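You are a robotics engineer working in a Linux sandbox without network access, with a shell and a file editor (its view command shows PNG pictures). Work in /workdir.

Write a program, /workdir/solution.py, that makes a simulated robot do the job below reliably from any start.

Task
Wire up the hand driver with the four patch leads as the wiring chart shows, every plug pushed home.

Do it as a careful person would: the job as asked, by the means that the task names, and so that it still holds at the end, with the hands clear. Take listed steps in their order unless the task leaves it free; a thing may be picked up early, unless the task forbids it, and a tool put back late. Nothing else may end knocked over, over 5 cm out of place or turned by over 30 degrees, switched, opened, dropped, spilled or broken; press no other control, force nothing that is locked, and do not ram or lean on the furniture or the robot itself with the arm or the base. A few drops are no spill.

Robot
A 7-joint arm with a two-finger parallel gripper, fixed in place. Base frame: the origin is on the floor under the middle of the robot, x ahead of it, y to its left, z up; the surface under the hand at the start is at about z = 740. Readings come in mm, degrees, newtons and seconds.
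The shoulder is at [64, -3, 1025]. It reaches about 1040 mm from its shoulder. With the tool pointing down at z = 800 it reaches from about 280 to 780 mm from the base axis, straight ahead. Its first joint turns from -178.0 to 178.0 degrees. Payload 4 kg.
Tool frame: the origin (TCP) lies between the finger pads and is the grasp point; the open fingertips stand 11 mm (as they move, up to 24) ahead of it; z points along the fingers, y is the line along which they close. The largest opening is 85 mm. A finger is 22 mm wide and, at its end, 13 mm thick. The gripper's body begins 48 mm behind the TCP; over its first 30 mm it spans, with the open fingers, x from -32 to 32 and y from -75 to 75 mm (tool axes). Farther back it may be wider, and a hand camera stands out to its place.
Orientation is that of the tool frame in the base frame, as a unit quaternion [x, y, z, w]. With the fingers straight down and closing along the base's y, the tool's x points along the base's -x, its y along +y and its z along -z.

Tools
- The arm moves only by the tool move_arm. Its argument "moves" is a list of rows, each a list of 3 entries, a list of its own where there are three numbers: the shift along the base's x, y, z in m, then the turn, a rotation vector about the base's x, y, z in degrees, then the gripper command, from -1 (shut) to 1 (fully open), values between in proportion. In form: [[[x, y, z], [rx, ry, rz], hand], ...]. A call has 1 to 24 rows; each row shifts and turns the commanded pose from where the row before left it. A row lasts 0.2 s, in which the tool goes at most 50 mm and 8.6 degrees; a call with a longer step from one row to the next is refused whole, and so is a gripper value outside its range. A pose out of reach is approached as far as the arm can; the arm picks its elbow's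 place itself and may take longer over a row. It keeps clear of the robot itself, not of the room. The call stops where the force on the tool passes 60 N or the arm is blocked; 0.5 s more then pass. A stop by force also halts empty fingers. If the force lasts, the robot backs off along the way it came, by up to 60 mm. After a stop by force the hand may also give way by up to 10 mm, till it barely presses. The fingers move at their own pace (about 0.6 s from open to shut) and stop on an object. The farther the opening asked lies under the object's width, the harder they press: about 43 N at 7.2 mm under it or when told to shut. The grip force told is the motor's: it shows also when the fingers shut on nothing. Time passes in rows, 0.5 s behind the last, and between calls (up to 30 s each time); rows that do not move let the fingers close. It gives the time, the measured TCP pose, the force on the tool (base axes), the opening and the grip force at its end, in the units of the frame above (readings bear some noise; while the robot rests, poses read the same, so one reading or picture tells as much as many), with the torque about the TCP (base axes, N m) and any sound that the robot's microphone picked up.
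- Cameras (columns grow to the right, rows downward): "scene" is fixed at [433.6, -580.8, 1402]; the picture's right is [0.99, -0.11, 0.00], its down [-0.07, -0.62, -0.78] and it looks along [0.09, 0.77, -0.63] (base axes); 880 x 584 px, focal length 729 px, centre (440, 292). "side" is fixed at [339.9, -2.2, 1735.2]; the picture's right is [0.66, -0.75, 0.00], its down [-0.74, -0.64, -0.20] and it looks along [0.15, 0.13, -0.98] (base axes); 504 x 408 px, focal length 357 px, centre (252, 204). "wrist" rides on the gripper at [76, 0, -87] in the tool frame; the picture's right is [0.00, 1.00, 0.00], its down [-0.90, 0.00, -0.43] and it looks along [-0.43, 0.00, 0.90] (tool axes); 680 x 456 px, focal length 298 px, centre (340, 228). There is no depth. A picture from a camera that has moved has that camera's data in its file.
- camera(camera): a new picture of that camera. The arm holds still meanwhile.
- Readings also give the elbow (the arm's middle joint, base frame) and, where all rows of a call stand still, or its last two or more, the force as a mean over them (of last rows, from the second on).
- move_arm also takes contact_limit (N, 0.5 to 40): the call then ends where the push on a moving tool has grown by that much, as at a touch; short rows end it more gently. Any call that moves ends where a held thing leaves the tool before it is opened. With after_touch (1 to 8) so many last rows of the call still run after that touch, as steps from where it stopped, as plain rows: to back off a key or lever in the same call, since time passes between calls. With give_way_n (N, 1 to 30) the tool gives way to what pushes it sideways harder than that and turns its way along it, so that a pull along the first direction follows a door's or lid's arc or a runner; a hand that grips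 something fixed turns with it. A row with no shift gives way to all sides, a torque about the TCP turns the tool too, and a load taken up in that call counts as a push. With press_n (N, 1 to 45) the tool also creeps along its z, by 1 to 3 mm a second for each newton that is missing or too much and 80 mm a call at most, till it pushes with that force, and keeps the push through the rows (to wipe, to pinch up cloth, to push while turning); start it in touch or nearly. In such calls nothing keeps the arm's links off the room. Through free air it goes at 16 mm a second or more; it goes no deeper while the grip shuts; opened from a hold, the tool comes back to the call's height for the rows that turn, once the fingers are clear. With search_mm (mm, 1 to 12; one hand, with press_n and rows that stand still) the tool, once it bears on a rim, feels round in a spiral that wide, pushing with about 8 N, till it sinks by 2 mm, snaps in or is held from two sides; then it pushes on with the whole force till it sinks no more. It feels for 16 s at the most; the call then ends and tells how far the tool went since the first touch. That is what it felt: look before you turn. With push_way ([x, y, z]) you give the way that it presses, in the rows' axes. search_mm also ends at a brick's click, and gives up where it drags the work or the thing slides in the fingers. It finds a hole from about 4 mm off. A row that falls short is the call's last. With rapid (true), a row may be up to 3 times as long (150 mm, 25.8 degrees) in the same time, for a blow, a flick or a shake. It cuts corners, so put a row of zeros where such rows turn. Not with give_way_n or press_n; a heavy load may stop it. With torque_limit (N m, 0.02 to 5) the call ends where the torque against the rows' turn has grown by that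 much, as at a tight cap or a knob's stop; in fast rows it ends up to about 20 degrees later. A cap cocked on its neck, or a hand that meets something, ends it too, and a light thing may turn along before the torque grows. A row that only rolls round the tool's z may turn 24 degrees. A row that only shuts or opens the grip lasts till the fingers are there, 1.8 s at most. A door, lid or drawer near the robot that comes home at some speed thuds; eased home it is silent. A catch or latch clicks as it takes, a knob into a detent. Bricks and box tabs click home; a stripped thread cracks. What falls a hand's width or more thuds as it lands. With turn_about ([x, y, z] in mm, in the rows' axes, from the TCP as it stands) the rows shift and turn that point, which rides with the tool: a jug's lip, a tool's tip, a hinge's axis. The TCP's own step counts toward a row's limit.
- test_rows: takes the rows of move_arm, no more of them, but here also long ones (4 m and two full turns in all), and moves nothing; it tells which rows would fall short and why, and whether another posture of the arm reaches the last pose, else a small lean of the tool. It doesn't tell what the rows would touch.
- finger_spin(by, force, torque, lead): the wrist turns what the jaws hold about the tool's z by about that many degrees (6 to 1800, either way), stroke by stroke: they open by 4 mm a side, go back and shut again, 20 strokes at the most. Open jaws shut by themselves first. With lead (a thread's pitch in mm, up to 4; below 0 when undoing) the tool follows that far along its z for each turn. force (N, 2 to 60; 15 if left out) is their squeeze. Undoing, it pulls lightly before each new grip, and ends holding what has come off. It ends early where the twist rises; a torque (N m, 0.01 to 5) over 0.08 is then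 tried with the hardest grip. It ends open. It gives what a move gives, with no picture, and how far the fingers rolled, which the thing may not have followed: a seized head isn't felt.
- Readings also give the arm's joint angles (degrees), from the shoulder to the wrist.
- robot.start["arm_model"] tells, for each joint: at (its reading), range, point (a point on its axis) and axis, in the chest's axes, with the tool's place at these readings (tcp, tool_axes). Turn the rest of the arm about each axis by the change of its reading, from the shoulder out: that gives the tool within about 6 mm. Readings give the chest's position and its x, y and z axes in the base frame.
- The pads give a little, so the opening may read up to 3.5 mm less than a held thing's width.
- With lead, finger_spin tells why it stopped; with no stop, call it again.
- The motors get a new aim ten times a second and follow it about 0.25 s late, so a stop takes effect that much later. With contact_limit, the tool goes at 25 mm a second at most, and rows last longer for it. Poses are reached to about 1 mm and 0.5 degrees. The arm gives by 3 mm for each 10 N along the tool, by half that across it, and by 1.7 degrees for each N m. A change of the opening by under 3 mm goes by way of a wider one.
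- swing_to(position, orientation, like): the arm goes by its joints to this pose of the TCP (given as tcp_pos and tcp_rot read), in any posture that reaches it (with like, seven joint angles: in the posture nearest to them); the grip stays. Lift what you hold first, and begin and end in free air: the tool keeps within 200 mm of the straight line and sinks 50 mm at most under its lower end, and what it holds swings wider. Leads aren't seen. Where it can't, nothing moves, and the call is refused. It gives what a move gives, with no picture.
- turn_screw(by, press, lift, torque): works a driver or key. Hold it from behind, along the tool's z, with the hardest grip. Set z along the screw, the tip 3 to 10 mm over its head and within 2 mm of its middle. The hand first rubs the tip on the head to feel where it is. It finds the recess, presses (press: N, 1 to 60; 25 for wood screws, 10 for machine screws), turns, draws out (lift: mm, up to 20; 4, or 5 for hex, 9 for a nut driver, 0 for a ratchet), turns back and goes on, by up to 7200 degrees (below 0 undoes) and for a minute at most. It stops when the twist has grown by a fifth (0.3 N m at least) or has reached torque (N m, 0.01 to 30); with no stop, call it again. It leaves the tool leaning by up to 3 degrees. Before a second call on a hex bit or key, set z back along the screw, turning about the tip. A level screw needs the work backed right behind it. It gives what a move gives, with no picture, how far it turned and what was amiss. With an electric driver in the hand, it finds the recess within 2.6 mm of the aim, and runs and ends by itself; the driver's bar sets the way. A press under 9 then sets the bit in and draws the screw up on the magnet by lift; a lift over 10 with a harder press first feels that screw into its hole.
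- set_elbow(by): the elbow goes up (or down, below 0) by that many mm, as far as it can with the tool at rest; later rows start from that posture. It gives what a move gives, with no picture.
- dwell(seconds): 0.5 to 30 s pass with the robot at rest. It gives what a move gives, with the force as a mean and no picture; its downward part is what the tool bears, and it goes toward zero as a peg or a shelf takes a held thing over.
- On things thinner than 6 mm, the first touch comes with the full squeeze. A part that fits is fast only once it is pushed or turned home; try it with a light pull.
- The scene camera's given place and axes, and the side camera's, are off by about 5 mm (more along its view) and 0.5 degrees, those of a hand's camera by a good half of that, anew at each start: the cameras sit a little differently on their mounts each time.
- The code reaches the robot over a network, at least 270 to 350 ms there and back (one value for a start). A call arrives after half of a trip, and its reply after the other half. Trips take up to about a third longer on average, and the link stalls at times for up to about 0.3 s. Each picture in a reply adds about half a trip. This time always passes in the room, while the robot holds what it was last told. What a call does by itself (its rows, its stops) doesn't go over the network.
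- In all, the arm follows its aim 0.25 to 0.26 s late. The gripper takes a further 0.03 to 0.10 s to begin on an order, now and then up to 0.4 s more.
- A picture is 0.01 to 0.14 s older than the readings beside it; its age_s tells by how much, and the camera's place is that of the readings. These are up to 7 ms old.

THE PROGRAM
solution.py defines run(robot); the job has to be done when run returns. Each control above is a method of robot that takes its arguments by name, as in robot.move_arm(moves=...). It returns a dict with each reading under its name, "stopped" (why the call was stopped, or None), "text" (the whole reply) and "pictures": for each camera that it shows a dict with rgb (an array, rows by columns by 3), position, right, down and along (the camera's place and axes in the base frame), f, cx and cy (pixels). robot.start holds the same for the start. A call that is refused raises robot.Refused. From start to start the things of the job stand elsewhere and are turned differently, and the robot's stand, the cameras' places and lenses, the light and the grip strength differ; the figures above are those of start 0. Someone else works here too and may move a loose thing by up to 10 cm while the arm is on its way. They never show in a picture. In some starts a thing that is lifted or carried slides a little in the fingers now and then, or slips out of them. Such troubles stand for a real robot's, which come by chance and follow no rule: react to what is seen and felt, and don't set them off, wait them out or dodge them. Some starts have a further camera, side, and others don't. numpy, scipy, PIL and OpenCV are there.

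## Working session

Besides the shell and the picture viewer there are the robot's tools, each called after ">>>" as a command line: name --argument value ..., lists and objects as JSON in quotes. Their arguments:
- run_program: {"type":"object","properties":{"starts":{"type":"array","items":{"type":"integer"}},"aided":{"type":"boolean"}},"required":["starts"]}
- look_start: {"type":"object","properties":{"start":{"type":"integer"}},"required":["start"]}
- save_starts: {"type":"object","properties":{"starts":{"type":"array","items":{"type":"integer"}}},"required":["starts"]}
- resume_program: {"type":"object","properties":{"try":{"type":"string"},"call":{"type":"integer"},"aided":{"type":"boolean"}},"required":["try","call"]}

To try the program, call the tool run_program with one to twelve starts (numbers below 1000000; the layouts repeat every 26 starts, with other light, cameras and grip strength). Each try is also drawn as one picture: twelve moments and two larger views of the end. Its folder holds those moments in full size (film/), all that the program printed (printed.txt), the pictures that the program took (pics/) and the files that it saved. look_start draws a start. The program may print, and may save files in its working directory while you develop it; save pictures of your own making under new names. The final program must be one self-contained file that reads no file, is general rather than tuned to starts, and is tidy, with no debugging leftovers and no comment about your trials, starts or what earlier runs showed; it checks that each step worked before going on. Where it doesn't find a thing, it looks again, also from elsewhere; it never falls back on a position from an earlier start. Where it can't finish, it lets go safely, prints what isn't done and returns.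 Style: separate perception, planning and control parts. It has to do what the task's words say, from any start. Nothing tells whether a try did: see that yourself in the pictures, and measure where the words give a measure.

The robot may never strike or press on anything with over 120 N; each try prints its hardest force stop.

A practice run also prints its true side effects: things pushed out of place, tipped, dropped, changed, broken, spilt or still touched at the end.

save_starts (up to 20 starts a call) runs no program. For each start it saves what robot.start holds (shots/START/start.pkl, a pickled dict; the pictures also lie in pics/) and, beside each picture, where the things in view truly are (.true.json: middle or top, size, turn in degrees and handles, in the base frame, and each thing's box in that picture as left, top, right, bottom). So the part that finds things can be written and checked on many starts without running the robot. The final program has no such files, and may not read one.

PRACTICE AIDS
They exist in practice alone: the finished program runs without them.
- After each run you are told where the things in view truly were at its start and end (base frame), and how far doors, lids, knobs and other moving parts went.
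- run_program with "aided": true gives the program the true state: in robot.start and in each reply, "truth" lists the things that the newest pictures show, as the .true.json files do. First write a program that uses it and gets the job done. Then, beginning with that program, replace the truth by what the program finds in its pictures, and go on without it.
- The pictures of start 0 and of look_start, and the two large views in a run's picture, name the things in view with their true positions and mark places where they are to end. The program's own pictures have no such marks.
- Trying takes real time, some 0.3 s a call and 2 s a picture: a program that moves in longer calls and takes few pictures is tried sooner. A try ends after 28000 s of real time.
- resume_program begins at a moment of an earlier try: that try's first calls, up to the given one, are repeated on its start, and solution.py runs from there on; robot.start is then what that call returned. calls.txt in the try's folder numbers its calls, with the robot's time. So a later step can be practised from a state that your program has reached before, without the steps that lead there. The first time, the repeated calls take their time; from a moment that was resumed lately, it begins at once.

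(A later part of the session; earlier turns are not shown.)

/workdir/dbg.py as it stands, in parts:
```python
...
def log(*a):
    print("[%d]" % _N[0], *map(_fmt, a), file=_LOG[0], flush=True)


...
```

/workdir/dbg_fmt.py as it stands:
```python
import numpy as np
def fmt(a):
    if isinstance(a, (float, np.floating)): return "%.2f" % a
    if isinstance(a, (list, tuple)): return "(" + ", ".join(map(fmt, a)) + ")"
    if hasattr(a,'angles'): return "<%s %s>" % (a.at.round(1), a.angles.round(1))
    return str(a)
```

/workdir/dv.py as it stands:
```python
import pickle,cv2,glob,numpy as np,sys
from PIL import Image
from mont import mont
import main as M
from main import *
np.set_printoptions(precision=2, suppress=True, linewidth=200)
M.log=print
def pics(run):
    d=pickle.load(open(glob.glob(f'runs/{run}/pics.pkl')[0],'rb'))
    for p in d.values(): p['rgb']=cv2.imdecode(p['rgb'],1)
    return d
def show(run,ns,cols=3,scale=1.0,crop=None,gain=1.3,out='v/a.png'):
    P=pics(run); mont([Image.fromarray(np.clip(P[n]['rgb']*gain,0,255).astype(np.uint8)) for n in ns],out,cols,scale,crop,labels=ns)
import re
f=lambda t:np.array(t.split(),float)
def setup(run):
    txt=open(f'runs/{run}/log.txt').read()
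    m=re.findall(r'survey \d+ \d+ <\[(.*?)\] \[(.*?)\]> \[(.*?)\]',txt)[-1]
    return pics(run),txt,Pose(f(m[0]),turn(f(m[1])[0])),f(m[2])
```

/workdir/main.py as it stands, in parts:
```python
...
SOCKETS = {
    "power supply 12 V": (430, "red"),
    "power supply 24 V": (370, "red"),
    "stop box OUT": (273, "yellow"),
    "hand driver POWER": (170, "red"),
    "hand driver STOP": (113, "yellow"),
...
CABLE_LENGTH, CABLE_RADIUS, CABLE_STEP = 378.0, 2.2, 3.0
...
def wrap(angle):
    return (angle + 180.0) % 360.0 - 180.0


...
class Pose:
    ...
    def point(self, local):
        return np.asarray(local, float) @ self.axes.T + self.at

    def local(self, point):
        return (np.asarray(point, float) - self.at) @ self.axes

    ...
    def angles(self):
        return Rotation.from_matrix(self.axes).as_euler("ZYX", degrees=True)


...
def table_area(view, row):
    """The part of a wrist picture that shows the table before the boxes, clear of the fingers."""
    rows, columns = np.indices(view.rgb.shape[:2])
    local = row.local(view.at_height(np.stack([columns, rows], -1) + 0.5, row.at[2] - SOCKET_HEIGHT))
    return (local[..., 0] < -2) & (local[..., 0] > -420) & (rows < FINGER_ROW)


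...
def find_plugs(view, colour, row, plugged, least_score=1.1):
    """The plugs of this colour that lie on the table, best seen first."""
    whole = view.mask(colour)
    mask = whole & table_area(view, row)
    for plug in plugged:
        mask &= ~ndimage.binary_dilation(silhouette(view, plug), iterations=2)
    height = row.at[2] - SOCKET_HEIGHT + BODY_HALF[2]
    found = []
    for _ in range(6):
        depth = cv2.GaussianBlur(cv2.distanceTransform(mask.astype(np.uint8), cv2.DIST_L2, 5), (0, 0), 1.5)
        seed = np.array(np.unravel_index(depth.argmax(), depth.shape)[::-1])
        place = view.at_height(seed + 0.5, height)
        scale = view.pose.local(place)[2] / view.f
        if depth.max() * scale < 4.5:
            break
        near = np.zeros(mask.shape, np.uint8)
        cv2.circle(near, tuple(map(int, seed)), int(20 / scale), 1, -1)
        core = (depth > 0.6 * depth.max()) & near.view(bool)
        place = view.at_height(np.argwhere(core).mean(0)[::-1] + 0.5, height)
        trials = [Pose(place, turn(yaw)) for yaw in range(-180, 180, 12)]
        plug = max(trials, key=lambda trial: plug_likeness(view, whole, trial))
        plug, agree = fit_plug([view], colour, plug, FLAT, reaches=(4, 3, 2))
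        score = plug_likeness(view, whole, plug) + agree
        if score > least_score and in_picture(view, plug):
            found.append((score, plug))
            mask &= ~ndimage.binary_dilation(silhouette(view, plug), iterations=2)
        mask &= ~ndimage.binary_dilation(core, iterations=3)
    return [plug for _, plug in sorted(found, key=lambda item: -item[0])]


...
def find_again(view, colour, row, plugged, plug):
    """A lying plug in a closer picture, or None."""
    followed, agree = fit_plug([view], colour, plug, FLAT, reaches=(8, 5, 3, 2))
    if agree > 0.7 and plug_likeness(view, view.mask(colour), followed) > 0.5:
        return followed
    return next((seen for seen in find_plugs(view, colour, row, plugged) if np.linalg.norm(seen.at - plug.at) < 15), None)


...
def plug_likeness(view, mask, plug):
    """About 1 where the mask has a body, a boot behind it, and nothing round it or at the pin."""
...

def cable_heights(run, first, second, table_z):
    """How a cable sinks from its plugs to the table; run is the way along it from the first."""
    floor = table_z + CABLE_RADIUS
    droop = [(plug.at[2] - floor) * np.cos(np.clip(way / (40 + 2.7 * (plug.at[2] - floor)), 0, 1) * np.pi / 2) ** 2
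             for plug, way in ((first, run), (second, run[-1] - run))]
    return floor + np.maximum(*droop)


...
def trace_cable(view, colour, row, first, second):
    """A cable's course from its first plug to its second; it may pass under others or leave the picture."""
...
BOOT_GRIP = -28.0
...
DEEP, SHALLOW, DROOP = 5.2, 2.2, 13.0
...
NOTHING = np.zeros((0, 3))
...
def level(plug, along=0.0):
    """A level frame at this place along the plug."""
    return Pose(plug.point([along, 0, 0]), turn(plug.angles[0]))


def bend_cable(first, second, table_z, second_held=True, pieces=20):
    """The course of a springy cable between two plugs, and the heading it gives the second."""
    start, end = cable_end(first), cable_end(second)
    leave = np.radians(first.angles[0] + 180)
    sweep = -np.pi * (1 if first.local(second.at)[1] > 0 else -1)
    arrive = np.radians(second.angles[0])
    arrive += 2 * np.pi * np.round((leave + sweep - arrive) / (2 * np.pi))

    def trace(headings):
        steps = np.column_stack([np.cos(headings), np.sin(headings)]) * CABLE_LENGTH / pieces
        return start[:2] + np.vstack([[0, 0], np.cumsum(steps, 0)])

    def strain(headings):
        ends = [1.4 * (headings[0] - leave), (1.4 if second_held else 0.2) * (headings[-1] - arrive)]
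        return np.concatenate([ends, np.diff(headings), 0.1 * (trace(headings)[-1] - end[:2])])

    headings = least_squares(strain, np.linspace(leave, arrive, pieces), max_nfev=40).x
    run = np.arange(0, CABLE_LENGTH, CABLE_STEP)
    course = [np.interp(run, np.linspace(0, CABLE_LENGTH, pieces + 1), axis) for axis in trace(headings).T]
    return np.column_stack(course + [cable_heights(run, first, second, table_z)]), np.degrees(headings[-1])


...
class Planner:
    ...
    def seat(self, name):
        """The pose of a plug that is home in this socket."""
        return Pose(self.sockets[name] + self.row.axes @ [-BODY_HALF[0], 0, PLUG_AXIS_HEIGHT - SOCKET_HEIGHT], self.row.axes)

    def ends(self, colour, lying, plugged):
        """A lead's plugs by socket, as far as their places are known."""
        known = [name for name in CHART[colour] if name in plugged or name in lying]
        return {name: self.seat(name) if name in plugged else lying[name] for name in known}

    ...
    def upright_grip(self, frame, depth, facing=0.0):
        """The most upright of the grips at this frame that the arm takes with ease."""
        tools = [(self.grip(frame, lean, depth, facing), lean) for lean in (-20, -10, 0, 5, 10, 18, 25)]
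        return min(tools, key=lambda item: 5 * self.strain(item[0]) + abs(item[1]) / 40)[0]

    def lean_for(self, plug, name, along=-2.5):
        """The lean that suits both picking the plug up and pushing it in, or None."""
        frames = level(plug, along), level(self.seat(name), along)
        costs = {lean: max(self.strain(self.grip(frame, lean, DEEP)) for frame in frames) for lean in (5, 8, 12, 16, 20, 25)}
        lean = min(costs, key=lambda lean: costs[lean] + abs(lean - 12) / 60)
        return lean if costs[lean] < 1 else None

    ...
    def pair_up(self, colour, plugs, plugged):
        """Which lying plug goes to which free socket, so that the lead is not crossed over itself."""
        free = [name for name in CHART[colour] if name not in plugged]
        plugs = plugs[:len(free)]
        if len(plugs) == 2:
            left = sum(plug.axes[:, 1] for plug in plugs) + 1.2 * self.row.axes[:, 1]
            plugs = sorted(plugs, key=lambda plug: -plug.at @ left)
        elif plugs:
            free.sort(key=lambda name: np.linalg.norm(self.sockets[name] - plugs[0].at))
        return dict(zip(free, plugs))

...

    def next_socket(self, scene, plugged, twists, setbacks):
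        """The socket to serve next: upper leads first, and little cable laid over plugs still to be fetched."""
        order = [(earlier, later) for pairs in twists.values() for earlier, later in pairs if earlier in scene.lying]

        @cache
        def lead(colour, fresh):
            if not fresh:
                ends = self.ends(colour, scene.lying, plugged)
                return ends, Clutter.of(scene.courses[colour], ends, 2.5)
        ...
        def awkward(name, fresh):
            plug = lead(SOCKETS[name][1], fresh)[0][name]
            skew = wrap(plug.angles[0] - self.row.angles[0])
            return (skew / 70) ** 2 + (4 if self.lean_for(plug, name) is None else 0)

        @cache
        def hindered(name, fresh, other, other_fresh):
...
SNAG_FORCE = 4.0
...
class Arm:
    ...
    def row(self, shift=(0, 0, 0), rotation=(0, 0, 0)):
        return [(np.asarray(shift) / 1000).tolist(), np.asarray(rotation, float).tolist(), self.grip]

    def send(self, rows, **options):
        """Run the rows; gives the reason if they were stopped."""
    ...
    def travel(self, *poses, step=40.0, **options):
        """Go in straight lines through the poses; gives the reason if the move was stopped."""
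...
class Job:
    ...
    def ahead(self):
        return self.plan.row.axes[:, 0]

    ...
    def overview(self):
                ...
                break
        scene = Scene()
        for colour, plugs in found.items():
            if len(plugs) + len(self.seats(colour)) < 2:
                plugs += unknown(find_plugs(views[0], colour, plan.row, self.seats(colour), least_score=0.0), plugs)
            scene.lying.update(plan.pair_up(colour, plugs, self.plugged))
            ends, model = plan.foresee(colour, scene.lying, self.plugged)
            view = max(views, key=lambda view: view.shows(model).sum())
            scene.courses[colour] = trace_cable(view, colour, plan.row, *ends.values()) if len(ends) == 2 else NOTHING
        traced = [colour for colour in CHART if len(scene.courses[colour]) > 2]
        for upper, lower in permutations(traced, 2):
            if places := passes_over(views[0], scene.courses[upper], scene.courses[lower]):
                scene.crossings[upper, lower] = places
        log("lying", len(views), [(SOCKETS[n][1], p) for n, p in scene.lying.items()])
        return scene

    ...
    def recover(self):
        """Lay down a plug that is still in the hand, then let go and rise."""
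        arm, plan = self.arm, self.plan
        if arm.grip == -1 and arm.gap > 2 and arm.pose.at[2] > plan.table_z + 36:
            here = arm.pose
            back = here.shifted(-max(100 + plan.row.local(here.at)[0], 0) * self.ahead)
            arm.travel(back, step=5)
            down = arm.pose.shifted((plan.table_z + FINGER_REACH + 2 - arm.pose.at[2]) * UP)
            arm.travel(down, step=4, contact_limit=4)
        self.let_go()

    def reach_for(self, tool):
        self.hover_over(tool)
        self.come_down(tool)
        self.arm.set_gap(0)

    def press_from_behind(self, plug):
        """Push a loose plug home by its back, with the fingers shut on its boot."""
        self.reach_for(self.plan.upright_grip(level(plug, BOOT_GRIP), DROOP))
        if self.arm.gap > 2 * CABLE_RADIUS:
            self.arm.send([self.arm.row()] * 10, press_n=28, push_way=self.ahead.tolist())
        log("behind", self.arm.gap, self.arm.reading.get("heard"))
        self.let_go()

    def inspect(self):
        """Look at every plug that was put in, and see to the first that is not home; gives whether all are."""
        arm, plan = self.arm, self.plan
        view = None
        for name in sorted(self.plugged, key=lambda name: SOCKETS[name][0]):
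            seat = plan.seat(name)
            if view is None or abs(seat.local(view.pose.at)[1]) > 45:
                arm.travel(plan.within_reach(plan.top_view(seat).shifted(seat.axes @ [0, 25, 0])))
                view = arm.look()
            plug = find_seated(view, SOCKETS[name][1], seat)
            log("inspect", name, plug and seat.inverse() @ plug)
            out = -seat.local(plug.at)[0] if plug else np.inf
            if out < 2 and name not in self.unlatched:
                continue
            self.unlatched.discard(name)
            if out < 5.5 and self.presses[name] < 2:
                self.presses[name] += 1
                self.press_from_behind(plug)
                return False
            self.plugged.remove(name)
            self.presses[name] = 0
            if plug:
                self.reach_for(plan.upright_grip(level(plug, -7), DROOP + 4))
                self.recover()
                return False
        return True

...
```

```bash
cd /workdir && cp main.py main_v4.py && sed -n 60,104p runs/012_start50/log.txt | cut -c1-420;  grep -n camera runs/012_start50/trace.txt | awk '{print $1}' | cut -d: -f2 | tr '\n' ' '
```

```text
[161] lying 1 ((red, <[592.2 374.1 747.1] [1. 0. 0.]>), (red, <[593.5 274.1 747.1] [1.2 0.  0. ]>), (yellow, <[596.  317.6 747.1] [2.2 0.  0. ]>), (yellow, <[584.5 233.7 747.1] [ 7.8 -0.  -0. ]>), (black, <[580.4 174.6 747.1] [-0.3 -0.   0. ]>), (black, <[597.2  71.2 747.1] [-8.6 -0.   0. ]>))
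[161] plan (5.24, force sensor WRIST) ((power supply 24 V, 2.00), (hand driver POWER, 2.95), (stop box OUT, 0.17), (hand driver STOP, 2.36), (hand driver WRIST, 1.50), (force sensor WRIST, 0.56)) {('yellow', 'red'): [(55, 72)], ('blue', 'black'): [(35, 117)]} ()
[163] serve force sensor WRIST <[597.1  71.3 747.1] [-9.7  0.   0. ]> Grip(landing=-2.5, along=-2.5, lean=12) hindrance 0.00
[165] flat <[597.1  71.  747.1] [-9.5 -0.  -0. ]> 0.86 loose <[-0.4 -0.   1. ] [-0.4  3.6 -0.8]> 0.89
[169] held [-3.72  0.13 22.03] 11.95
[169] depth 5.20 back 0.00
[170] FAULT pitch
[171] in hand force sensor WRIST [-3.72  0.   22.03] 0.47 -3.53 <[ 2.6  1.1 -2.4] [0.  3.8 0. ]> 0.96 0.54
[174] near [ 1.12 -0.42 -0.01]
[174] FAULT slip_near
[177] pressed [ 2.22 -0.42  0.39] None (0.00, 0.20, 0.00)
[178] pressed again [ 2.32 -0.52  0.39] None
[182] inspect computer ROBOT <[ 0.9 -0.2 -0. ] [-1. -0. -0.]>
[184] inspect force sensor WRIST <[-1.5  1.2  0. ] [1.4 0.  0. ]>
[190] behind 0.00 None
[194] inspect computer ROBOT <[ 1.  -0.3 -0. ] [-0.7 -0.  -0. ]>
[196] inspect force sensor WRIST None
[198] inspect hand driver NET <[ 0.6  0.3 -0. ] [ 0.8 -0.  -0. ]>
[200] lying 1 ((red, <[592.  374.3 747.1] [1.4 0.  0. ]>), (red, <[593.4 274.2 747.1] [1.6 0.  0. ]>), (yellow, <[595.7 317.7 747.1] [2.1 0.  0. ]>), (yellow, <[584.4 233.9 747.1] [ 7.9 -0.  -0. ]>), (black, <[583.1 172.4 747.1] [27.3 -0.   0. ]>), (black, <[645.6 -15.3 747.1] [174.4  -0.   -0. ]>))
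[200] plan (6.30, hand driver WRIST) ((power supply 24 V, 2.00), (hand driver POWER, 2.97), (stop box OUT, 0.17), (hand driver STOP, 2.39), (hand driver WRIST, 1.65), (force sensor WRIST, 10.20)) {('yellow', 'red'): [(55, 71)], ('blue', 'black'): [(70, 86)]} ()
[202] serve hand driver WRIST <[583.  172.3 747.1] [27.1 -0.   0. ]> Grip(landing=-2.5, along=-2.5, lean=12) hindrance 0.00
[204] flat <[582.9 172.2 747.1] [27.  0.  0.]> 1.00 loose <[-0.  0.  0.] [0.  2.1 0.9]> 0.99
[207] held [-2.88  0.09 22.15] 11.83
[207] depth 5.20 back 0.00
[209] in hand hand driver WRIST [-2.88  0.   22.15] -0.89 -0.92 <[ 0.1  1.  -1.3] [-0.  -0.2 -0. ]> 0.96 0.49
[213] near [-0.74 -0.49  0.11]
[214] FAULT short 1.00 14.00 [-0.24  0.31 -1.19] snap
[219] inspect computer ROBOT <[ 0.7  0.2 -0. ] [-0.2 -0.  -0. ]>
[221] inspect hand driver NET <[ 0.8 -0.2 -0. ] [ 0.8 -0.  -0. ]>
[221] inspect hand driver WRIST <[-1.  -0.5  0. ] [-0.3  0.  -0. ]>
[227] behind 7.90 None
[231] inspect computer ROBOT <[ 0.9 -0.  -0. ] [-0.9 -0.  -0. ]>
[233] inspect hand driver NET <[ 1.  -0.2 -0. ] [ 1.1 -0.  -0. ]>
[233] inspect hand driver WRIST <[ 0.6 -0.2  0. ] [-0.6  0.  -0. ]>
[235] lying 1 ((red, <[592.3 374.2 747.1] [1.2 0.  0. ]>), (red, <[593.6 274.3 747.1] [1.4 0.  0. ]>), (yellow, <[596.  317.7 747.1] [2.6 0.  0. ]>), (yellow, <[584.6 233.9 747.1] [ 7.7 -0.  -0. ]>), (black, <[645.9 -14.6 747.1] [168.5  -0.    0. ]>))
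[235] plan (14.38, force sensor WRIST) ((power supply 24 V, 2.00), (hand driver POWER, 2.94), (stop box OUT, 0.18), (hand driver STOP, 2.36), (force sensor WRIST, 9.80)) {('yellow', 'red'): [(55, 72)], ('blue', 'black'): [(55, 83)]} ()
[237] serve force sensor WRIST <[645.9 -15.2 747.1] [168.1  -0.    0. ]> None hindrance inf
[237] shift <[645.9 -15.2 747.1] [168.1  -0.    0. ]> grip [ 4.85  0.   23.83] [ -0.  18. 180.] by [ 4.12 19.57  0.  ] 0.00 20.00
[247] lying 1 ((red, <[592.2 374.2 747.1] [1.1 0.  0. ]>), (red, <[593.6 274.2 747.1] [1.3 0.  0. ]>), (yellow, <[595.9 317.7 747.1] [2.2 0.  0. ]>), (yellow, <[584.6 233.8 747.1] [ 7.9 -0.  -0. ]>), (black, <[647.1  -5.7 747.1] [-15.  -0.   0.]>))
[247] plan (4.92, force sensor WRIST) ((power supply 24 V, 2.00), (hand driver POWER, 2.96), (stop box OUT, 0.17), (hand driver STOP, 2.37), (force sensor WRIST, 0.35)) {('yellow', 'red'): [(55, 71)], ('blue', 'black'): [(52, 84)]} ()
[249] serve force sensor WRIST <[646.7  -5.7 747.1] [-15.7   0.    0. ]> Grip(landing=-2.5, along=-2.5, lean=12) hindrance 0.00
[251] flat <[646.7  -5.8 747.1] [-15.5   0.    0. ]> 0.96 loose <[-0.2  0.   0.7] [0.1 1.7 0.7]> 0.96
[255] held [-3.5   0.16 22.01] 12.13
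[255] depth 5.20 back 0.00
[257] in hand force sensor WRIST [-3.5   0.   22.01] 0.53 -1.56 <[ 1.5  1.  -0.6] [ 0.  -0.6 -0. ]> 0.87 0.43
4 6 8 10 12 14 16 18 20 22 24 30 38 47 49 51 53 66 68 70 75 85 87 97 99 109 111 123 125 127 129 135 141 143 145 152 161 163 165 171 182 184 194 196 198 200 202 204 209 219 221 231 233 235 237 247 249 251 257 268 270 272 277 288 290 292 298 309 311 313 320 331 333 335 340 350 352 354 356 358 360 
```

```bash
cd /workdir && python - <<'E'
import re
s=open('main.py').read()
def rep(a,b,n=1):
    global s
    assert s.count(a)==n,(a,s.count(a))
    s=s.replace(a,b)
rep('''    whole = view.mask(colour)
    mask = whole & table_area(view, row)
    for plug in plugged:
''','''    whole = view.mask(colour) & table_area(view, row)
    mask = whole.copy()
    for plug in plugged:
''')
rep('''plug_likeness(view, view.mask(colour), followed) > 0.5''','''plug_likeness(view, view.mask(colour) & table_area(view, row), followed) > 0.5''')
rep('''def cable_heights(''','''def cable_way(plug):
    """A point that the cable passes, well behind the plug."""
    return plug.point([-60, 0, 0])


def cable_heights(''')
rep('''first.local(second.at)[1] > 0''','''first.local(cable_way(second))[1] > 0''')
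rep('''key=lambda plug: -plug.at @ left''','''key=lambda plug: -cable_way(plug) @ left''')
rep('''            scene.courses[colour] = trace_cable(view, colour, plan.row, *ends.values()) if len(ends) == 2 else NOTHING
''','''            course = trace_cable(view, colour, plan.row, *ends.values()) if len(ends) == 2 else NOTHING
            log("traced", colour, len(course) * CABLE_STEP)
            if 0 < len(course) * CABLE_STEP < 0.5 * CABLE_LENGTH:
                # The trace has cut a loop short where the lead touches itself.
                course = bend_cable(*ends.values(), plan.table_z)[0]
            scene.courses[colour] = course
''')
rep('''            skew = wrap(plug.angles[0] - self.row.angles[0])
            return (skew / 70) ** 2 + (4 if self.lean_for(plug, name) is None else 0)
''','''            skew = wrap(plug.angles[0] - self.row.angles[0])
            under_own = sum(self.under_own_cable(plug, name, partner) for partner in fresh)
            return (skew / 70) ** 2 + 1.5 * under_own + (4 if self.lean_for(plug, name) is None else 0)
''')
rep('''    def next_socket(self''','''    def under_own_cable(self, plug, name, partner):
        """From 0 to 1: whether a lying plug gets under its own cable once the other end is in."""
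        side = np.sign(SOCKETS[name][0] - SOCKETS[partner][0])
        return expit((35 - side * self.seat(partner).local(plug.at)[1]) / 15)

    def next_socket(self''')
rep('''            arm.travel(back, step=5)
''','''            arm.travel(back, step=5, contact_limit=SNAG_FORCE)
''')
rep('''    def press_from_behind(self, plug):
        """Push a loose plug home by its back, with the fingers shut on its boot."""
        self.reach_for(self.plan.upright_grip(level(plug, BOOT_GRIP), DROOP))
        if self.arm.gap > 2 * CABLE_RADIUS:
            self.arm.send([self.arm.row()] * 10, press_n=28, push_way=self.ahead.tolist())
''','''    def press_from_behind(self, name, plug):
        """Push a loose plug home by its back, with the fingers shut on its boot."""
        self.presses[name] += 1
        self.reach_for(self.plan.upright_grip(level(plug, BOOT_GRIP), DROOP))
        if self.arm.gap > 2 * CABLE_RADIUS:
            self.arm.send([self.arm.row()] * 10, press_n=28, push_way=self.ahead.tolist())
            self.unlatched.discard(name)
''')
rep('''            self.unlatched.discard(name)
            if out < 5.5 and self.presses[name] < 2:
                self.presses[name] += 1
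                self.press_from_behind(plug)
                return False
            self.plugged.remove(name)
''','''            if out < 5.5 and self.presses[name] < 2:
                self.press_from_behind(name, plug)
                return False
            self.plugged.remove(name)
            self.unlatched.discard(name)
''')
open('main.py','w').write(s)
E
python t13.py 012_start50 200 computer,NET | cut -c1-500; python t13.py 012_start50 235 computer,NET,"driver WRIST" | cut -c1-500;  python t13.py 012_start48 120 computer | cut -c1-500; python t13.py 012_start48 101 computer,"driver WRIST" "sensor" | cut -c1-500; python t13.py 012_start48 67 computer | cut -c1-500
```

```text
traced red 384.00
traced yellow 381.00
traced black 381.00
traced blue 387.00
lying 1 ((red, <[592.1 374.3 747.1] [1.4 0.  0. ]>), (red, <[593.4 274.3 747.1] [1.6 0.  0. ]>), (yellow, <[595.7 317.7 747.1] [2.1 0.  0. ]>), (yellow, <[584.4 234.  747.1] [ 7.9 -0.  -0. ]>), (black, <[583.1 172.4 747.1] [27.3 -0.   0. ]>), (black, <[646.  -15.3 747.1] [-6.1 -0.   0. ]>))
plan (4.74, force sensor WRIST) ((power supply 24 V, 2.00), (hand driver POWER, 2.96), (stop box OUT, 0.17), (hand driver STOP, 0.88), (hand driver WRIST, 0.15), (force sensor WRIST, 0.01)) {('yellow', 'red'): [(55, 72)], ('blue', 'black'): [(70, 86)]} ()
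force sensor WRIST 2.306852340698242
traced red 381.00
traced yellow 381.00
traced black 384.00
traced blue 390.00
lying 1 ((red, <[592.3 374.2 747.1] [1.2 0.  0. ]>), (red, <[593.6 274.3 747.1] [1.4 0.  0. ]>), (yellow, <[596.1 317.7 747.1] [2.6 0.  0. ]>), (yellow, <[584.6 233.9 747.1] [ 7.7 -0.  -0. ]>), (black, <[646.1 -14.7 747.1] [-11.8   0.   -0. ]>))
plan (4.64, hand driver STOP) ((power supply 24 V, 2.00), (hand driver POWER, 2.94), (stop box OUT, 0.18), (hand driver STOP, 0.86), (force sensor WRIST, 0.03)) {('yellow', 'red'): [(55, 72)], ('blue', 'black'): [(55, 83)]} ()
hand driver STOP 1.795332670211792
traced red 381.00
traced yellow 381.00
traced black 66.00
traced blue 390.00
lying 1 ((red, <[535.6 416.4 747.3] [34.2  0.   0. ]>), (red, <[589.6 332.2 747.3] [34.  0.  0.]>), (yellow, <[549.9 233.5 747.3] [5.2 0.  0. ]>), (yellow, <[556.2 133.2 747.3] [3.3 0.  0. ]>), (black, <[593.5  76.4 747.3] [-3.9  0.  -0. ]>), (black, <[537.4  68.4 747.3] [41.4 -0.   0. ]>), (blue, <[567.2 -22.1 747.3] [26.3  0.  -0. ]>))
plan (1.14, force sensor WRIST) ((power supply 24 V, 0.24), (hand driver POWER, 0.24), (stop box OUT, 0.01), (hand driver STOP, 0.00), (hand driver WRIST, 0.00), (force sensor WRIST, 0.35), (hand driver NET, 0.14)) {} ()
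force sensor WRIST 2.4303433895111084
traced red 381.00
traced yellow 381.00
traced black 81.00
traced blue 390.00
lying 1 ((red, <[536.  417.  747.3] [34.4  0.   0. ]>), (red, <[590.2 332.8 747.3] [34.3  0.   0. ]>), (yellow, <[550.3 233.8 747.3] [5.2 0.  0. ]>), (yellow, <[556.4 133.4 747.3] [ 3.5  0.  -0. ]>), (black, <[545.   63.5 747.3] [38.9  0.  -0. ]>), (blue, <[569.4 -24.7 747.3] [21.3 -0.  -0. ]>))
plan (1.03, force sensor WRIST) ((power supply 24 V, 0.24), (hand driver POWER, 0.24), (stop box OUT, 0.01), (hand driver STOP, 0.00), (force sensor WRIST, 0.31), (hand driver NET, 0.09)) {} ()
force sensor WRIST 2.6158640384674072
(Grip(landing=-11.0, along=-11.0, lean=12), np.float64(9.082741191780341))
(Grip(landing=-11.0, along=-11.0, lean=12), np.float64(9.082741191780341))
[-46.16  -0.16  17.6 ] [-19.42 -29.12   0.  ] 0.0 1.0 0.7
[-46.16  -0.16  17.6 ] [-19.42 -29.12   0.  ] 0.0 1.0 0.7
[-58.13   0.67  17.6 ] [-73.03 -17.08   0.  ] 0.0 1.0 0.7
[-72.92   2.99  17.6 ] [-50.73 -55.24   0.  ] 0.0 1.0 0.7
traced red 381.00
traced yellow 384.00
traced black 381.00
traced blue 387.00
lying 1 ((red, <[535.4 416.8 747.3] [34.4  0.   0. ]>), (red, <[589.5 332.6 747.3] [34.  0.  0.]>), (yellow, <[549.7 233.6 747.3] [4.9 0.  0. ]>), (yellow, <[555.9 133.5 747.3] [3.2 0.  0. ]>), (black, <[456.2 161.  747.3] [28.8 -0.  -0. ]>), (black, <[503.2  72.7 747.3] [28.4  0.   0. ]>), (blue, <[567.  -21.9 747.3] [25.1  0.  -0. ]>))
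plan (1.91, force sensor WRIST) ((power supply 24 V, 0.24), (hand driver POWER, 0.24), (stop box OUT, 2.00), (hand driver STOP, 2.00), (hand driver WRIST, 0.25), (force sensor WRIST, 0.16), (hand driver NET, 0.13)) {('black', 'yellow'): [(14, 81)]} ()
force sensor WRIST 2.392423629760742
```

```bash
cd /workdir && cat main.py dbg.py > solution.py && python -c "import solution"
```

```text
(no output)
```

>>> run_program --starts '[49,51,53,54,55,56,57,61,64,65,67,74]'

```text
start 49: the program ran to its end; ended at 453 s after 212 calls; force stops 0; side effects: none; picture: runs/013_start49/film.png
truly, at the start (base frame, mm): red patch lead middle [413.0, 518.0, 743.0]; red plug middle [530.0, 560.0, 748.0], turned -94.0 degrees; red plug middle [523.0, 460.0, 748.0], turned -94.0 degrees; yellow patch lead middle [349.0, 286.0, 743.0]; yellow plug middle [454.0, 369.0, 748.0], turned -74.0 degrees; yellow plug middle [482.0, 273.0, 748.0], turned -74.0 degrees; black patch lead middle [397.0, 167.0, 743.0]; black plug middle [512.0, 219.0, 748.0], turned -89.0 degrees; black plug middle [514.0, 119.0, 748.0], turned -89.0 degrees; blue patch lead middle [360.0, 13.0, 743.0]; blue plug middle [477.0, 60.0, 748.0], turned -92.0 degrees; blue plug middle [475.0, -40.0, 748.0], turned -92.0 degrees
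truly, at the end (base frame, mm): red patch lead middle [454.0, 435.0, 760.0]; red plug middle [559.0, 535.0, 777.0], turned -90.0 degrees; red plug middle [559.0, 335.0, 777.0], turned -90.0 degrees; yellow patch lead middle [450.0, 359.0, 757.0]; yellow plug middle [570.0, 438.0, 776.0], turned -90.0 degrees; yellow plug middle [569.0, 278.0, 776.0], turned -90.0 degrees; black patch lead middle [453.0, 129.0, 757.0]; black plug middle [562.0, 222.0, 776.0], turned -90.0 degrees; black plug middle [562.0, 33.0, 776.0], turned -90.0 degrees; blue patch lead middle [455.0, 61.0, 759.0]; blue plug middle [561.0, 165.0, 777.0], turned -90.0 degrees; blue plug middle [561.0, -42.0, 776.0], turned -90.0 degrees
All four leads are plugged in.

start 51: the program ran to its end; ended at 410 s after 179 calls; force stops 0; side effects: none; picture: runs/013_start51/film.png
truly, at the start (base frame, mm): red patch lead middle [442.0, 399.0, 743.0]; red plug middle [557.0, 447.0, 748.0], turned -91.0 degrees; red plug middle [555.0, 347.0, 748.0], turned -91.0 degrees; yellow patch lead middle [391.0, 236.0, 743.0]; yellow plug middle [514.0, 289.0, 748.0], turned -88.0 degrees; yellow plug middle [517.0, 189.0, 748.0], turned -88.0 degrees; black patch lead middle [375.0, 93.0, 743.0]; black plug middle [493.0, 139.0, 748.0], turned -92.0 degrees; black plug middle [489.0, 39.0, 748.0], turned -92.0 degrees; blue patch lead middle [377.0, -58.0, 743.0]; blue plug middle [503.0, -46.0, 748.0], turned -108.0 degrees; blue plug middle [472.0, -142.0, 748.0], turned -108.0 degrees
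truly, at the end (base frame, mm): red patch lead middle [504.0, 334.0, 760.0]; red plug middle [609.0, 435.0, 777.0], turned -90.0 degrees; red plug middle [609.0, 235.0, 777.0], turned -90.0 degrees; yellow patch lead middle [501.0, 261.0, 757.0]; yellow plug middle [620.0, 338.0, 776.0], turned -90.0 degrees; yellow plug middle [620.0, 178.0, 776.0], turned -90.0 degrees; black patch lead middle [503.0, 25.0, 757.0]; black plug middle [612.0, 122.0, 776.0], turned -90.0 degrees; black plug middle [612.0, -67.0, 776.0], turned -90.0 degrees; blue patch lead middle [505.0, -38.0, 759.0]; blue plug middle [611.0, 65.0, 776.0], turned -90.0 degrees; blue plug middle [611.0, -142.0, 777.0], turned -90.0 degrees
All four leads are plugged in.

start 53: the program ran to its end; ended at 429 s after 189 calls; force stops 0; side effects: none; picture: runs/013_start53/film.png
truly, at the start (base frame, mm): red patch lead middle [376.0, 505.0, 743.0]; red plug middle [498.0, 482.0, 748.0], turned -124.0 degrees; red plug middle [441.0, 399.0, 748.0], turned -124.0 degrees; yellow patch lead middle [363.0, 291.0, 743.0]; yellow plug middle [489.0, 335.0, 748.0], turned -93.0 degrees; yellow plug middle [484.0, 235.0, 748.0], turned -93.0 degrees; black patch lead middle [339.0, 180.0, 743.0]; black plug middle [466.0, 179.0, 748.0], turned -114.0 degrees; black plug middle [426.0, 87.0, 748.0], turned -114.0 degrees; blue patch lead middle [375.0, -112.0, 743.0]; blue plug middle [445.0, -7.0, 748.0], turned -57.0 degrees; blue plug middle [499.0, -91.0, 748.0], turned -57.0 degrees
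truly, at the end (base frame, mm): red patch lead middle [454.0, 386.0, 758.0]; red plug middle [559.0, 485.0, 777.0], turned -90.0 degrees; red plug middle [560.0, 285.0, 775.0], turned -90.0 degrees; yellow patch lead middle [451.0, 306.0, 757.0]; yellow plug middle [570.0, 388.0, 776.0], turned -90.0 degrees; yellow plug middle [570.0, 228.0, 776.0], turned -90.0 degrees; black patch lead middle [453.0, 78.0, 758.0]; black plug middle [562.0, 172.0, 776.0], turned -90.0 degrees; black plug middle [562.0, -17.0, 776.0], turned -90.0 degrees; blue patch lead middle [455.0, 11.0, 758.0]; blue plug middle [561.0, 115.0, 777.0], turned -90.0 degrees; blue plug middle [561.0, -92.0, 776.0], turned -90.0 degrees
All four leads are plugged in.

start 54: the program ran to its end; ended at 453 s after 202 calls; force stops 1, the hardest at 60 N; side effects: none; picture: runs/013_start54/film.png
truly, at the start (base frame, mm): red patch lead middle [313.0, 417.0, 744.0]; red plug middle [436.0, 441.0, 748.0], turned -102.0 degrees; red plug middle [413.0, 344.0, 748.0], turned -103.0 degrees; yellow patch lead middle [405.0, 444.0, 743.0]; yellow plug middle [540.0, 440.0, 748.0], turned -114.0 degrees; yellow plug middle [499.0, 348.0, 748.0], turned -114.0 degrees; black patch lead middle [387.0, 181.0, 743.0]; black plug middle [510.0, 211.0, 748.0], turned -100.0 degrees; black plug middle [494.0, 112.0, 748.0], turned -100.0 degrees; blue patch lead middle [327.0, 57.0, 743.0]; blue plug middle [453.0, 62.0, 748.0], turned -111.0 degrees; blue plug middle [418.0, -31.0, 748.0], turned -111.0 degrees
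truly, at the end (base frame, mm): red patch lead middle [454.0, 436.0, 759.0]; red plug middle [559.0, 535.0, 776.0], turned -90.0 degrees; red plug middle [559.0, 335.0, 777.0], turned -90.0 degrees; yellow patch lead middle [450.0, 357.0, 757.0]; yellow plug middle [570.0, 438.0, 776.0], turned -90.0 degrees; yellow plug middle [570.0, 278.0, 776.0], turned -90.0 degrees; black patch lead middle [453.0, 129.0, 757.0]; black plug middle [562.0, 222.0, 776.0], turned -90.0 degrees; black plug middle [562.0, 33.0, 776.0], turned -90.0 degrees; blue patch lead middle [455.0, 61.0, 759.0]; blue plug middle [561.0, 165.0, 776.0], turned -89.0 degrees; blue plug middle [561.0, -42.0, 777.0], turned -91.0 degrees
All four leads are plugged in.

start 55: the program ran to its end; ended at 440 s after 194 calls; force stops 0; side effects: none; picture: runs/013_start55/film.png
truly, at the start (base frame, mm): red patch lead middle [268.0, 210.0, 744.0]; red plug middle [349.0, 307.0, 748.0], turned -64.0 degrees; red plug middle [392.0, 209.0, 748.0], turned -64.0 degrees; yellow patch lead middle [382.0, 220.0, 744.0]; yellow plug middle [507.0, 261.0, 748.0], turned -96.0 degrees; yellow plug middle [506.0, 161.0, 748.0], turned -95.0 degrees; black patch lead middle [359.0, 194.0, 743.0]; black plug middle [485.0, 207.0, 748.0], turned -110.0 degrees; black plug middle [454.0, 111.0, 748.0], turned -107.0 degrees; blue patch lead middle [354.0, -116.0, 743.0]; blue plug middle [458.0, -45.0, 748.0], turned -79.0 degrees; blue plug middle [477.0, -144.0, 748.0], turned -79.0 degrees; wiring chart middle [784.0, 150.0, 913.0], turned -90.0 degrees
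truly, at the end (base frame, mm): red patch lead middle [488.0, 284.0, 768.0]; red plug middle [559.0, 434.0, 776.0], turned -87.0 degrees; red plug middle [559.0, 235.0, 776.0], turned -89.0 degrees; yellow patch lead middle [453.0, 245.0, 756.0]; yellow plug middle [570.0, 338.0, 776.0], turned -90.0 degrees; yellow plug middle [570.0, 178.0, 776.0], turned -90.0 degrees; black patch lead middle [481.0, 73.0, 763.0]; black plug middle [562.0, 122.0, 776.0], turned -91.0 degrees; black plug middle [562.0, -67.0, 776.0], turned -91.0 degrees; blue patch lead middle [456.0, -39.0, 756.0]; blue plug middle [561.0, 65.0, 776.0], turned -90.0 degrees; blue plug middle [561.0, -142.0, 776.0], turned -90.0 degrees
All four leads are plugged in.

start 56: the program ran to its end; ended at 470 s after 228 calls; force stops 0; side effects: none; picture: runs/013_start56/film.png
truly, at the start (base frame, mm): red patch lead middle [453.0, 337.0, 744.0]; red plug middle [555.0, 409.0, 748.0], turned -82.0 degrees; red plug middle [575.0, 310.0, 748.0], turned -78.0 degrees; yellow patch lead middle [457.0, 306.0, 743.0]; yellow plug middle [579.0, 362.0, 748.0], turned -87.0 degrees; yellow plug middle [583.0, 262.0, 748.0], turned -87.0 degrees; black patch lead middle [432.0, 184.0, 744.0]; black plug middle [552.0, 224.0, 748.0], turned -95.0 degrees; black plug middle [544.0, 124.0, 748.0], turned -95.0 degrees; blue patch lead middle [503.0, 118.0, 743.0]; blue plug middle [614.0, 179.0, 748.0], turned -85.0 degrees; blue plug middle [623.0, 79.0, 748.0], turned -85.0 degrees
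truly, at the end (base frame, mm): red patch lead middle [554.0, 435.0, 759.0]; red plug middle [659.0, 535.0, 777.0], turned -90.0 degrees; red plug middle [659.0, 335.0, 776.0], turned -90.0 degrees; yellow patch lead middle [551.0, 362.0, 755.0]; yellow plug middle [670.0, 438.0, 776.0], turned -90.0 degrees; yellow plug middle [670.0, 278.0, 776.0], turned -90.0 degrees; black patch lead middle [553.0, 125.0, 756.0]; black plug middle [662.0, 222.0, 776.0], turned -90.0 degrees; black plug middle [662.0, 33.0, 776.0], turned -90.0 degrees; blue patch lead middle [556.0, 69.0, 758.0]; blue plug middle [661.0, 165.0, 777.0], turned -90.0 degrees; blue plug middle [661.0, -42.0, 777.0], turned -91.0 degrees
All four leads are plugged in.

start 57: the program ran to its end; ended at 418 s after 194 calls; force stops 0; side effects: none; picture: runs/013_start57/film.png
truly, at the start (base frame, mm): red patch lead middle [358.0, 372.0, 743.0]; red plug middle [482.0, 387.0, 748.0], turned -106.0 degrees; red plug middle [454.0, 292.0, 748.0], turned -106.0 degrees; yellow patch lead middle [481.0, 218.0, 744.0]; yellow plug middle [576.0, 318.0, 748.0], turned -64.0 degrees; yellow plug middle [611.0, 225.0, 748.0], turned -63.0 degrees; black patch lead middle [495.0, 113.0, 744.0]; black plug middle [599.0, 175.0, 748.0], turned -85.0 degrees; black plug middle [621.0, 80.0, 748.0], turned -83.0 degrees; blue patch lead middle [418.0, 104.0, 744.0]; blue plug middle [557.0, 119.0, 748.0], turned -99.0 degrees; blue plug middle [504.0, 35.0, 748.0], turned -100.0 degrees
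truly, at the end (base frame, mm): red patch lead middle [555.0, 384.0, 758.0]; red plug middle [660.0, 485.0, 776.0], turned -90.0 degrees; red plug middle [660.0, 285.0, 776.0], turned -90.0 degrees; yellow patch lead middle [559.0, 280.0, 758.0]; yellow plug middle [670.0, 388.0, 776.0], turned -90.0 degrees; yellow plug middle [670.0, 228.0, 776.0], turned -90.0 degrees; black patch lead middle [566.0, 109.0, 758.0]; black plug middle [662.0, 172.0, 776.0], turned -90.0 degrees; black plug middle [662.0, -17.0, 776.0], turned -91.0 degrees; blue patch lead middle [555.0, 11.0, 758.0]; blue plug middle [661.0, 115.0, 776.0], turned -89.0 degrees; blue plug middle [661.0, -92.0, 776.0], turned -91.0 degrees
All four leads are plugged in.

start 61: the program ran to its end; ended at 438 s after 199 calls; force stops 0; side effects: none; picture: runs/013_start61/film.png
truly, at the start (base frame, mm): red patch lead middle [365.0, 209.0, 743.0]; red plug middle [473.0, 271.0, 748.0], turned -84.0 degrees; red plug middle [484.0, 171.0, 748.0], turned -84.0 degrees; yellow patch lead middle [413.0, 163.0, 744.0]; yellow plug middle [534.0, 222.0, 748.0], turned -86.0 degrees; yellow plug middle [541.0, 122.0, 748.0], turned -86.0 degrees; black patch lead middle [452.0, 31.0, 744.0]; black plug middle [574.0, 68.0, 748.0], turned -96.0 degrees; black plug middle [561.0, -30.0, 748.0], turned -95.0 degrees; blue patch lead middle [355.0, -30.0, 743.0]; blue plug middle [478.0, 1.0, 748.0], turned -103.0 degrees; blue plug middle [460.0, -103.0, 748.0], turned -100.0 degrees
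truly, at the end (base frame, mm): red patch lead middle [504.0, 285.0, 759.0]; red plug middle [609.0, 385.0, 777.0], turned -90.0 degrees; red plug middle [609.0, 185.0, 777.0], turned -90.0 degrees; yellow patch lead middle [500.0, 207.0, 757.0]; yellow plug middle [620.0, 288.0, 776.0], turned -90.0 degrees; yellow plug middle [619.0, 128.0, 776.0], turned -90.0 degrees; black patch lead middle [503.0, -22.0, 757.0]; black plug middle [612.0, 72.0, 776.0], turned -90.0 degrees; black plug middle [612.0, -117.0, 776.0], turned -90.0 degrees; blue patch lead middle [506.0, -90.0, 758.0]; blue plug middle [611.0, 15.0, 777.0], turned -90.0 degrees; blue plug middle [611.0, -192.0, 777.0], turned -90.0 degrees
All four leads are plugged in.

start 64: the program ran to its end; ended at 487 s after 211 calls; force stops 0; side effects: none; picture: runs/013_start64/film.png
truly, at the start (base frame, mm): red patch lead middle [422.0, 435.0, 743.0]; red plug middle [546.0, 441.0, 748.0], turned -111.0 degrees; red plug middle [511.0, 348.0, 748.0], turned -112.0 degrees; yellow patch lead middle [488.0, 318.0, 743.0]; yellow plug middle [613.0, 366.0, 748.0], turned -91.0 degrees; yellow plug middle [612.0, 266.0, 748.0], turned -91.0 degrees; black patch lead middle [461.0, 138.0, 743.0]; black plug middle [554.0, 225.0, 748.0], turned -70.0 degrees; black plug middle [588.0, 131.0, 748.0], turned -70.0 degrees; blue patch lead middle [476.0, 1.0, 743.0]; blue plug middle [574.0, 81.0, 748.0], turned -74.0 degrees; blue plug middle [602.0, -15.0, 748.0], turned -74.0 degrees
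truly, at the end (base frame, mm): red patch lead middle [554.0, 435.0, 759.0]; red plug middle [659.0, 535.0, 776.0], turned -90.0 degrees; red plug middle [659.0, 335.0, 777.0], turned -90.0 degrees; yellow patch lead middle [551.0, 361.0, 757.0]; yellow plug middle [670.0, 438.0, 776.0], turned -90.0 degrees; yellow plug middle [670.0, 278.0, 776.0], turned -90.0 degrees; black patch lead middle [553.0, 128.0, 758.0]; black plug middle [662.0, 222.0, 776.0], turned -90.0 degrees; black plug middle [662.0, 33.0, 776.0], turned -90.0 degrees; blue patch lead middle [556.0, 61.0, 758.0]; blue plug middle [661.0, 165.0, 777.0], turned -90.0 degrees; blue plug middle [661.0, -42.0, 777.0], turned -90.0 degrees
All four leads are plugged in.

start 65: the program ran to its end; ended at 432 s after 194 calls; force stops 0; side effects: none; picture: runs/013_start65/film.png
truly, at the start (base frame, mm): red patch lead middle [426.0, 338.0, 743.0]; red plug middle [494.0, 443.0, 748.0], turned -57.0 degrees; red plug middle [549.0, 359.0, 748.0], turned -57.0 degrees; yellow patch lead middle [393.0, 197.0, 743.0]; yellow plug middle [507.0, 266.0, 748.0], turned -81.0 degrees; yellow plug middle [523.0, 168.0, 748.0], turned -81.0 degrees; black patch lead middle [408.0, 78.0, 743.0]; black plug middle [528.0, 119.0, 748.0], turned -94.0 degrees; black plug middle [520.0, 19.0, 748.0], turned -94.0 degrees; blue patch lead middle [385.0, -85.0, 743.0]; blue plug middle [502.0, -38.0, 748.0], turned -91.0 degrees; blue plug middle [500.0, -138.0, 748.0], turned -91.0 degrees
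truly, at the end (base frame, mm): red patch lead middle [504.0, 334.0, 760.0]; red plug middle [609.0, 435.0, 777.0], turned -90.0 degrees; red plug middle [609.0, 235.0, 777.0], turned -90.0 degrees; yellow patch lead middle [501.0, 257.0, 757.0]; yellow plug middle [620.0, 338.0, 776.0], turned -90.0 degrees; yellow plug middle [620.0, 178.0, 776.0], turned -90.0 degrees; black patch lead middle [503.0, 25.0, 757.0]; black plug middle [612.0, 122.0, 776.0], turned -90.0 degrees; black plug middle [612.0, -67.0, 776.0], turned -90.0 degrees; blue patch lead middle [505.0, -34.0, 759.0]; blue plug middle [611.0, 65.0, 776.0], turned -90.0 degrees; blue plug middle [611.0, -142.0, 777.0], turned -90.0 degrees
All four leads are plugged in.

start 67: the program ran to its end; ended at 447 s after 210 calls; force stops 0; side effects: none; picture: runs/013_start67/film.png
truly, at the start (base frame, mm): red patch lead middle [362.0, 347.0, 743.0]; red plug middle [461.0, 422.0, 748.0], turned -77.0 degrees; red plug middle [484.0, 325.0, 748.0], turned -77.0 degrees; yellow patch lead middle [393.0, 225.0, 743.0]; yellow plug middle [521.0, 266.0, 748.0], turned -94.0 degrees; yellow plug middle [514.0, 166.0, 748.0], turned -94.0 degrees; black patch lead middle [364.0, 46.0, 744.0]; black plug middle [464.0, 119.0, 748.0], turned -75.0 degrees; black plug middle [490.0, 23.0, 748.0], turned -75.0 degrees; blue patch lead middle [277.0, 72.0, 743.0]; blue plug middle [402.0, 61.0, 748.0], turned -118.0 degrees; blue plug middle [355.0, -27.0, 748.0], turned -118.0 degrees; wiring chart middle [782.0, 164.0, 913.0], turned -88.0 degrees
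truly, at the end (base frame, mm): red patch lead middle [454.0, 334.0, 760.0]; red plug middle [559.0, 435.0, 777.0], turned -90.0 degrees; red plug middle [559.0, 235.0, 777.0], turned -90.0 degrees; yellow patch lead middle [451.0, 261.0, 757.0]; yellow plug middle [570.0, 338.0, 776.0], turned -90.0 degrees; yellow plug middle [570.0, 178.0, 776.0], turned -90.0 degrees; black patch lead middle [453.0, 32.0, 758.0]; black plug middle [562.0, 122.0, 776.0], turned -90.0 degrees; black plug middle [562.0, -67.0, 776.0], turned -90.0 degrees; blue patch lead middle [456.0, -39.0, 758.0]; blue plug middle [561.0, 65.0, 777.0], turned -90.0 degrees; blue plug middle [561.0, -142.0, 776.0], turned -90.0 degrees
All four leads are plugged in.

start 74: the program ran to its end; ended at 448 s after 188 calls; force stops 0; side effects: none; picture: runs/013_start74/film.png
truly, at the start (base frame, mm): red patch lead middle [468.0, 312.0, 743.0]; red plug middle [537.0, 416.0, 748.0], turned -57.0 degrees; red plug middle [591.0, 332.0, 748.0], turned -57.0 degrees; yellow patch lead middle [440.0, 176.0, 743.0]; yellow plug middle [561.0, 234.0, 748.0], turned -87.0 degrees; yellow plug middle [567.0, 134.0, 748.0], turned -87.0 degrees; black patch lead middle [380.0, 62.0, 744.0]; black plug middle [459.0, 161.0, 748.0], turned -61.0 degrees; black plug middle [506.0, 73.0, 748.0], turned -62.0 degrees; blue patch lead middle [456.0, -116.0, 743.0]; blue plug middle [572.0, -65.0, 748.0], turned -90.0 degrees; blue plug middle [572.0, -165.0, 748.0], turned -90.0 degrees
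truly, at the end (base frame, mm): red patch lead middle [504.0, 286.0, 759.0]; red plug middle [610.0, 385.0, 776.0], turned -90.0 degrees; red plug middle [609.0, 185.0, 777.0], turned -90.0 degrees; yellow patch lead middle [500.0, 206.0, 757.0]; yellow plug middle [620.0, 288.0, 776.0], turned -90.0 degrees; yellow plug middle [620.0, 128.0, 776.0], turned -90.0 degrees; black patch lead middle [503.0, -24.0, 758.0]; black plug middle [612.0, 72.0, 776.0], turned -90.0 degrees; black plug middle [612.0, -117.0, 776.0], turned -90.0 degrees; blue patch lead middle [506.0, -89.0, 758.0]; blue plug middle [611.0, 15.0, 777.0], turned -89.0 degrees; blue plug middle [611.0, -192.0, 776.0], turned -90.0 degrees
All four leads are plugged in.
```

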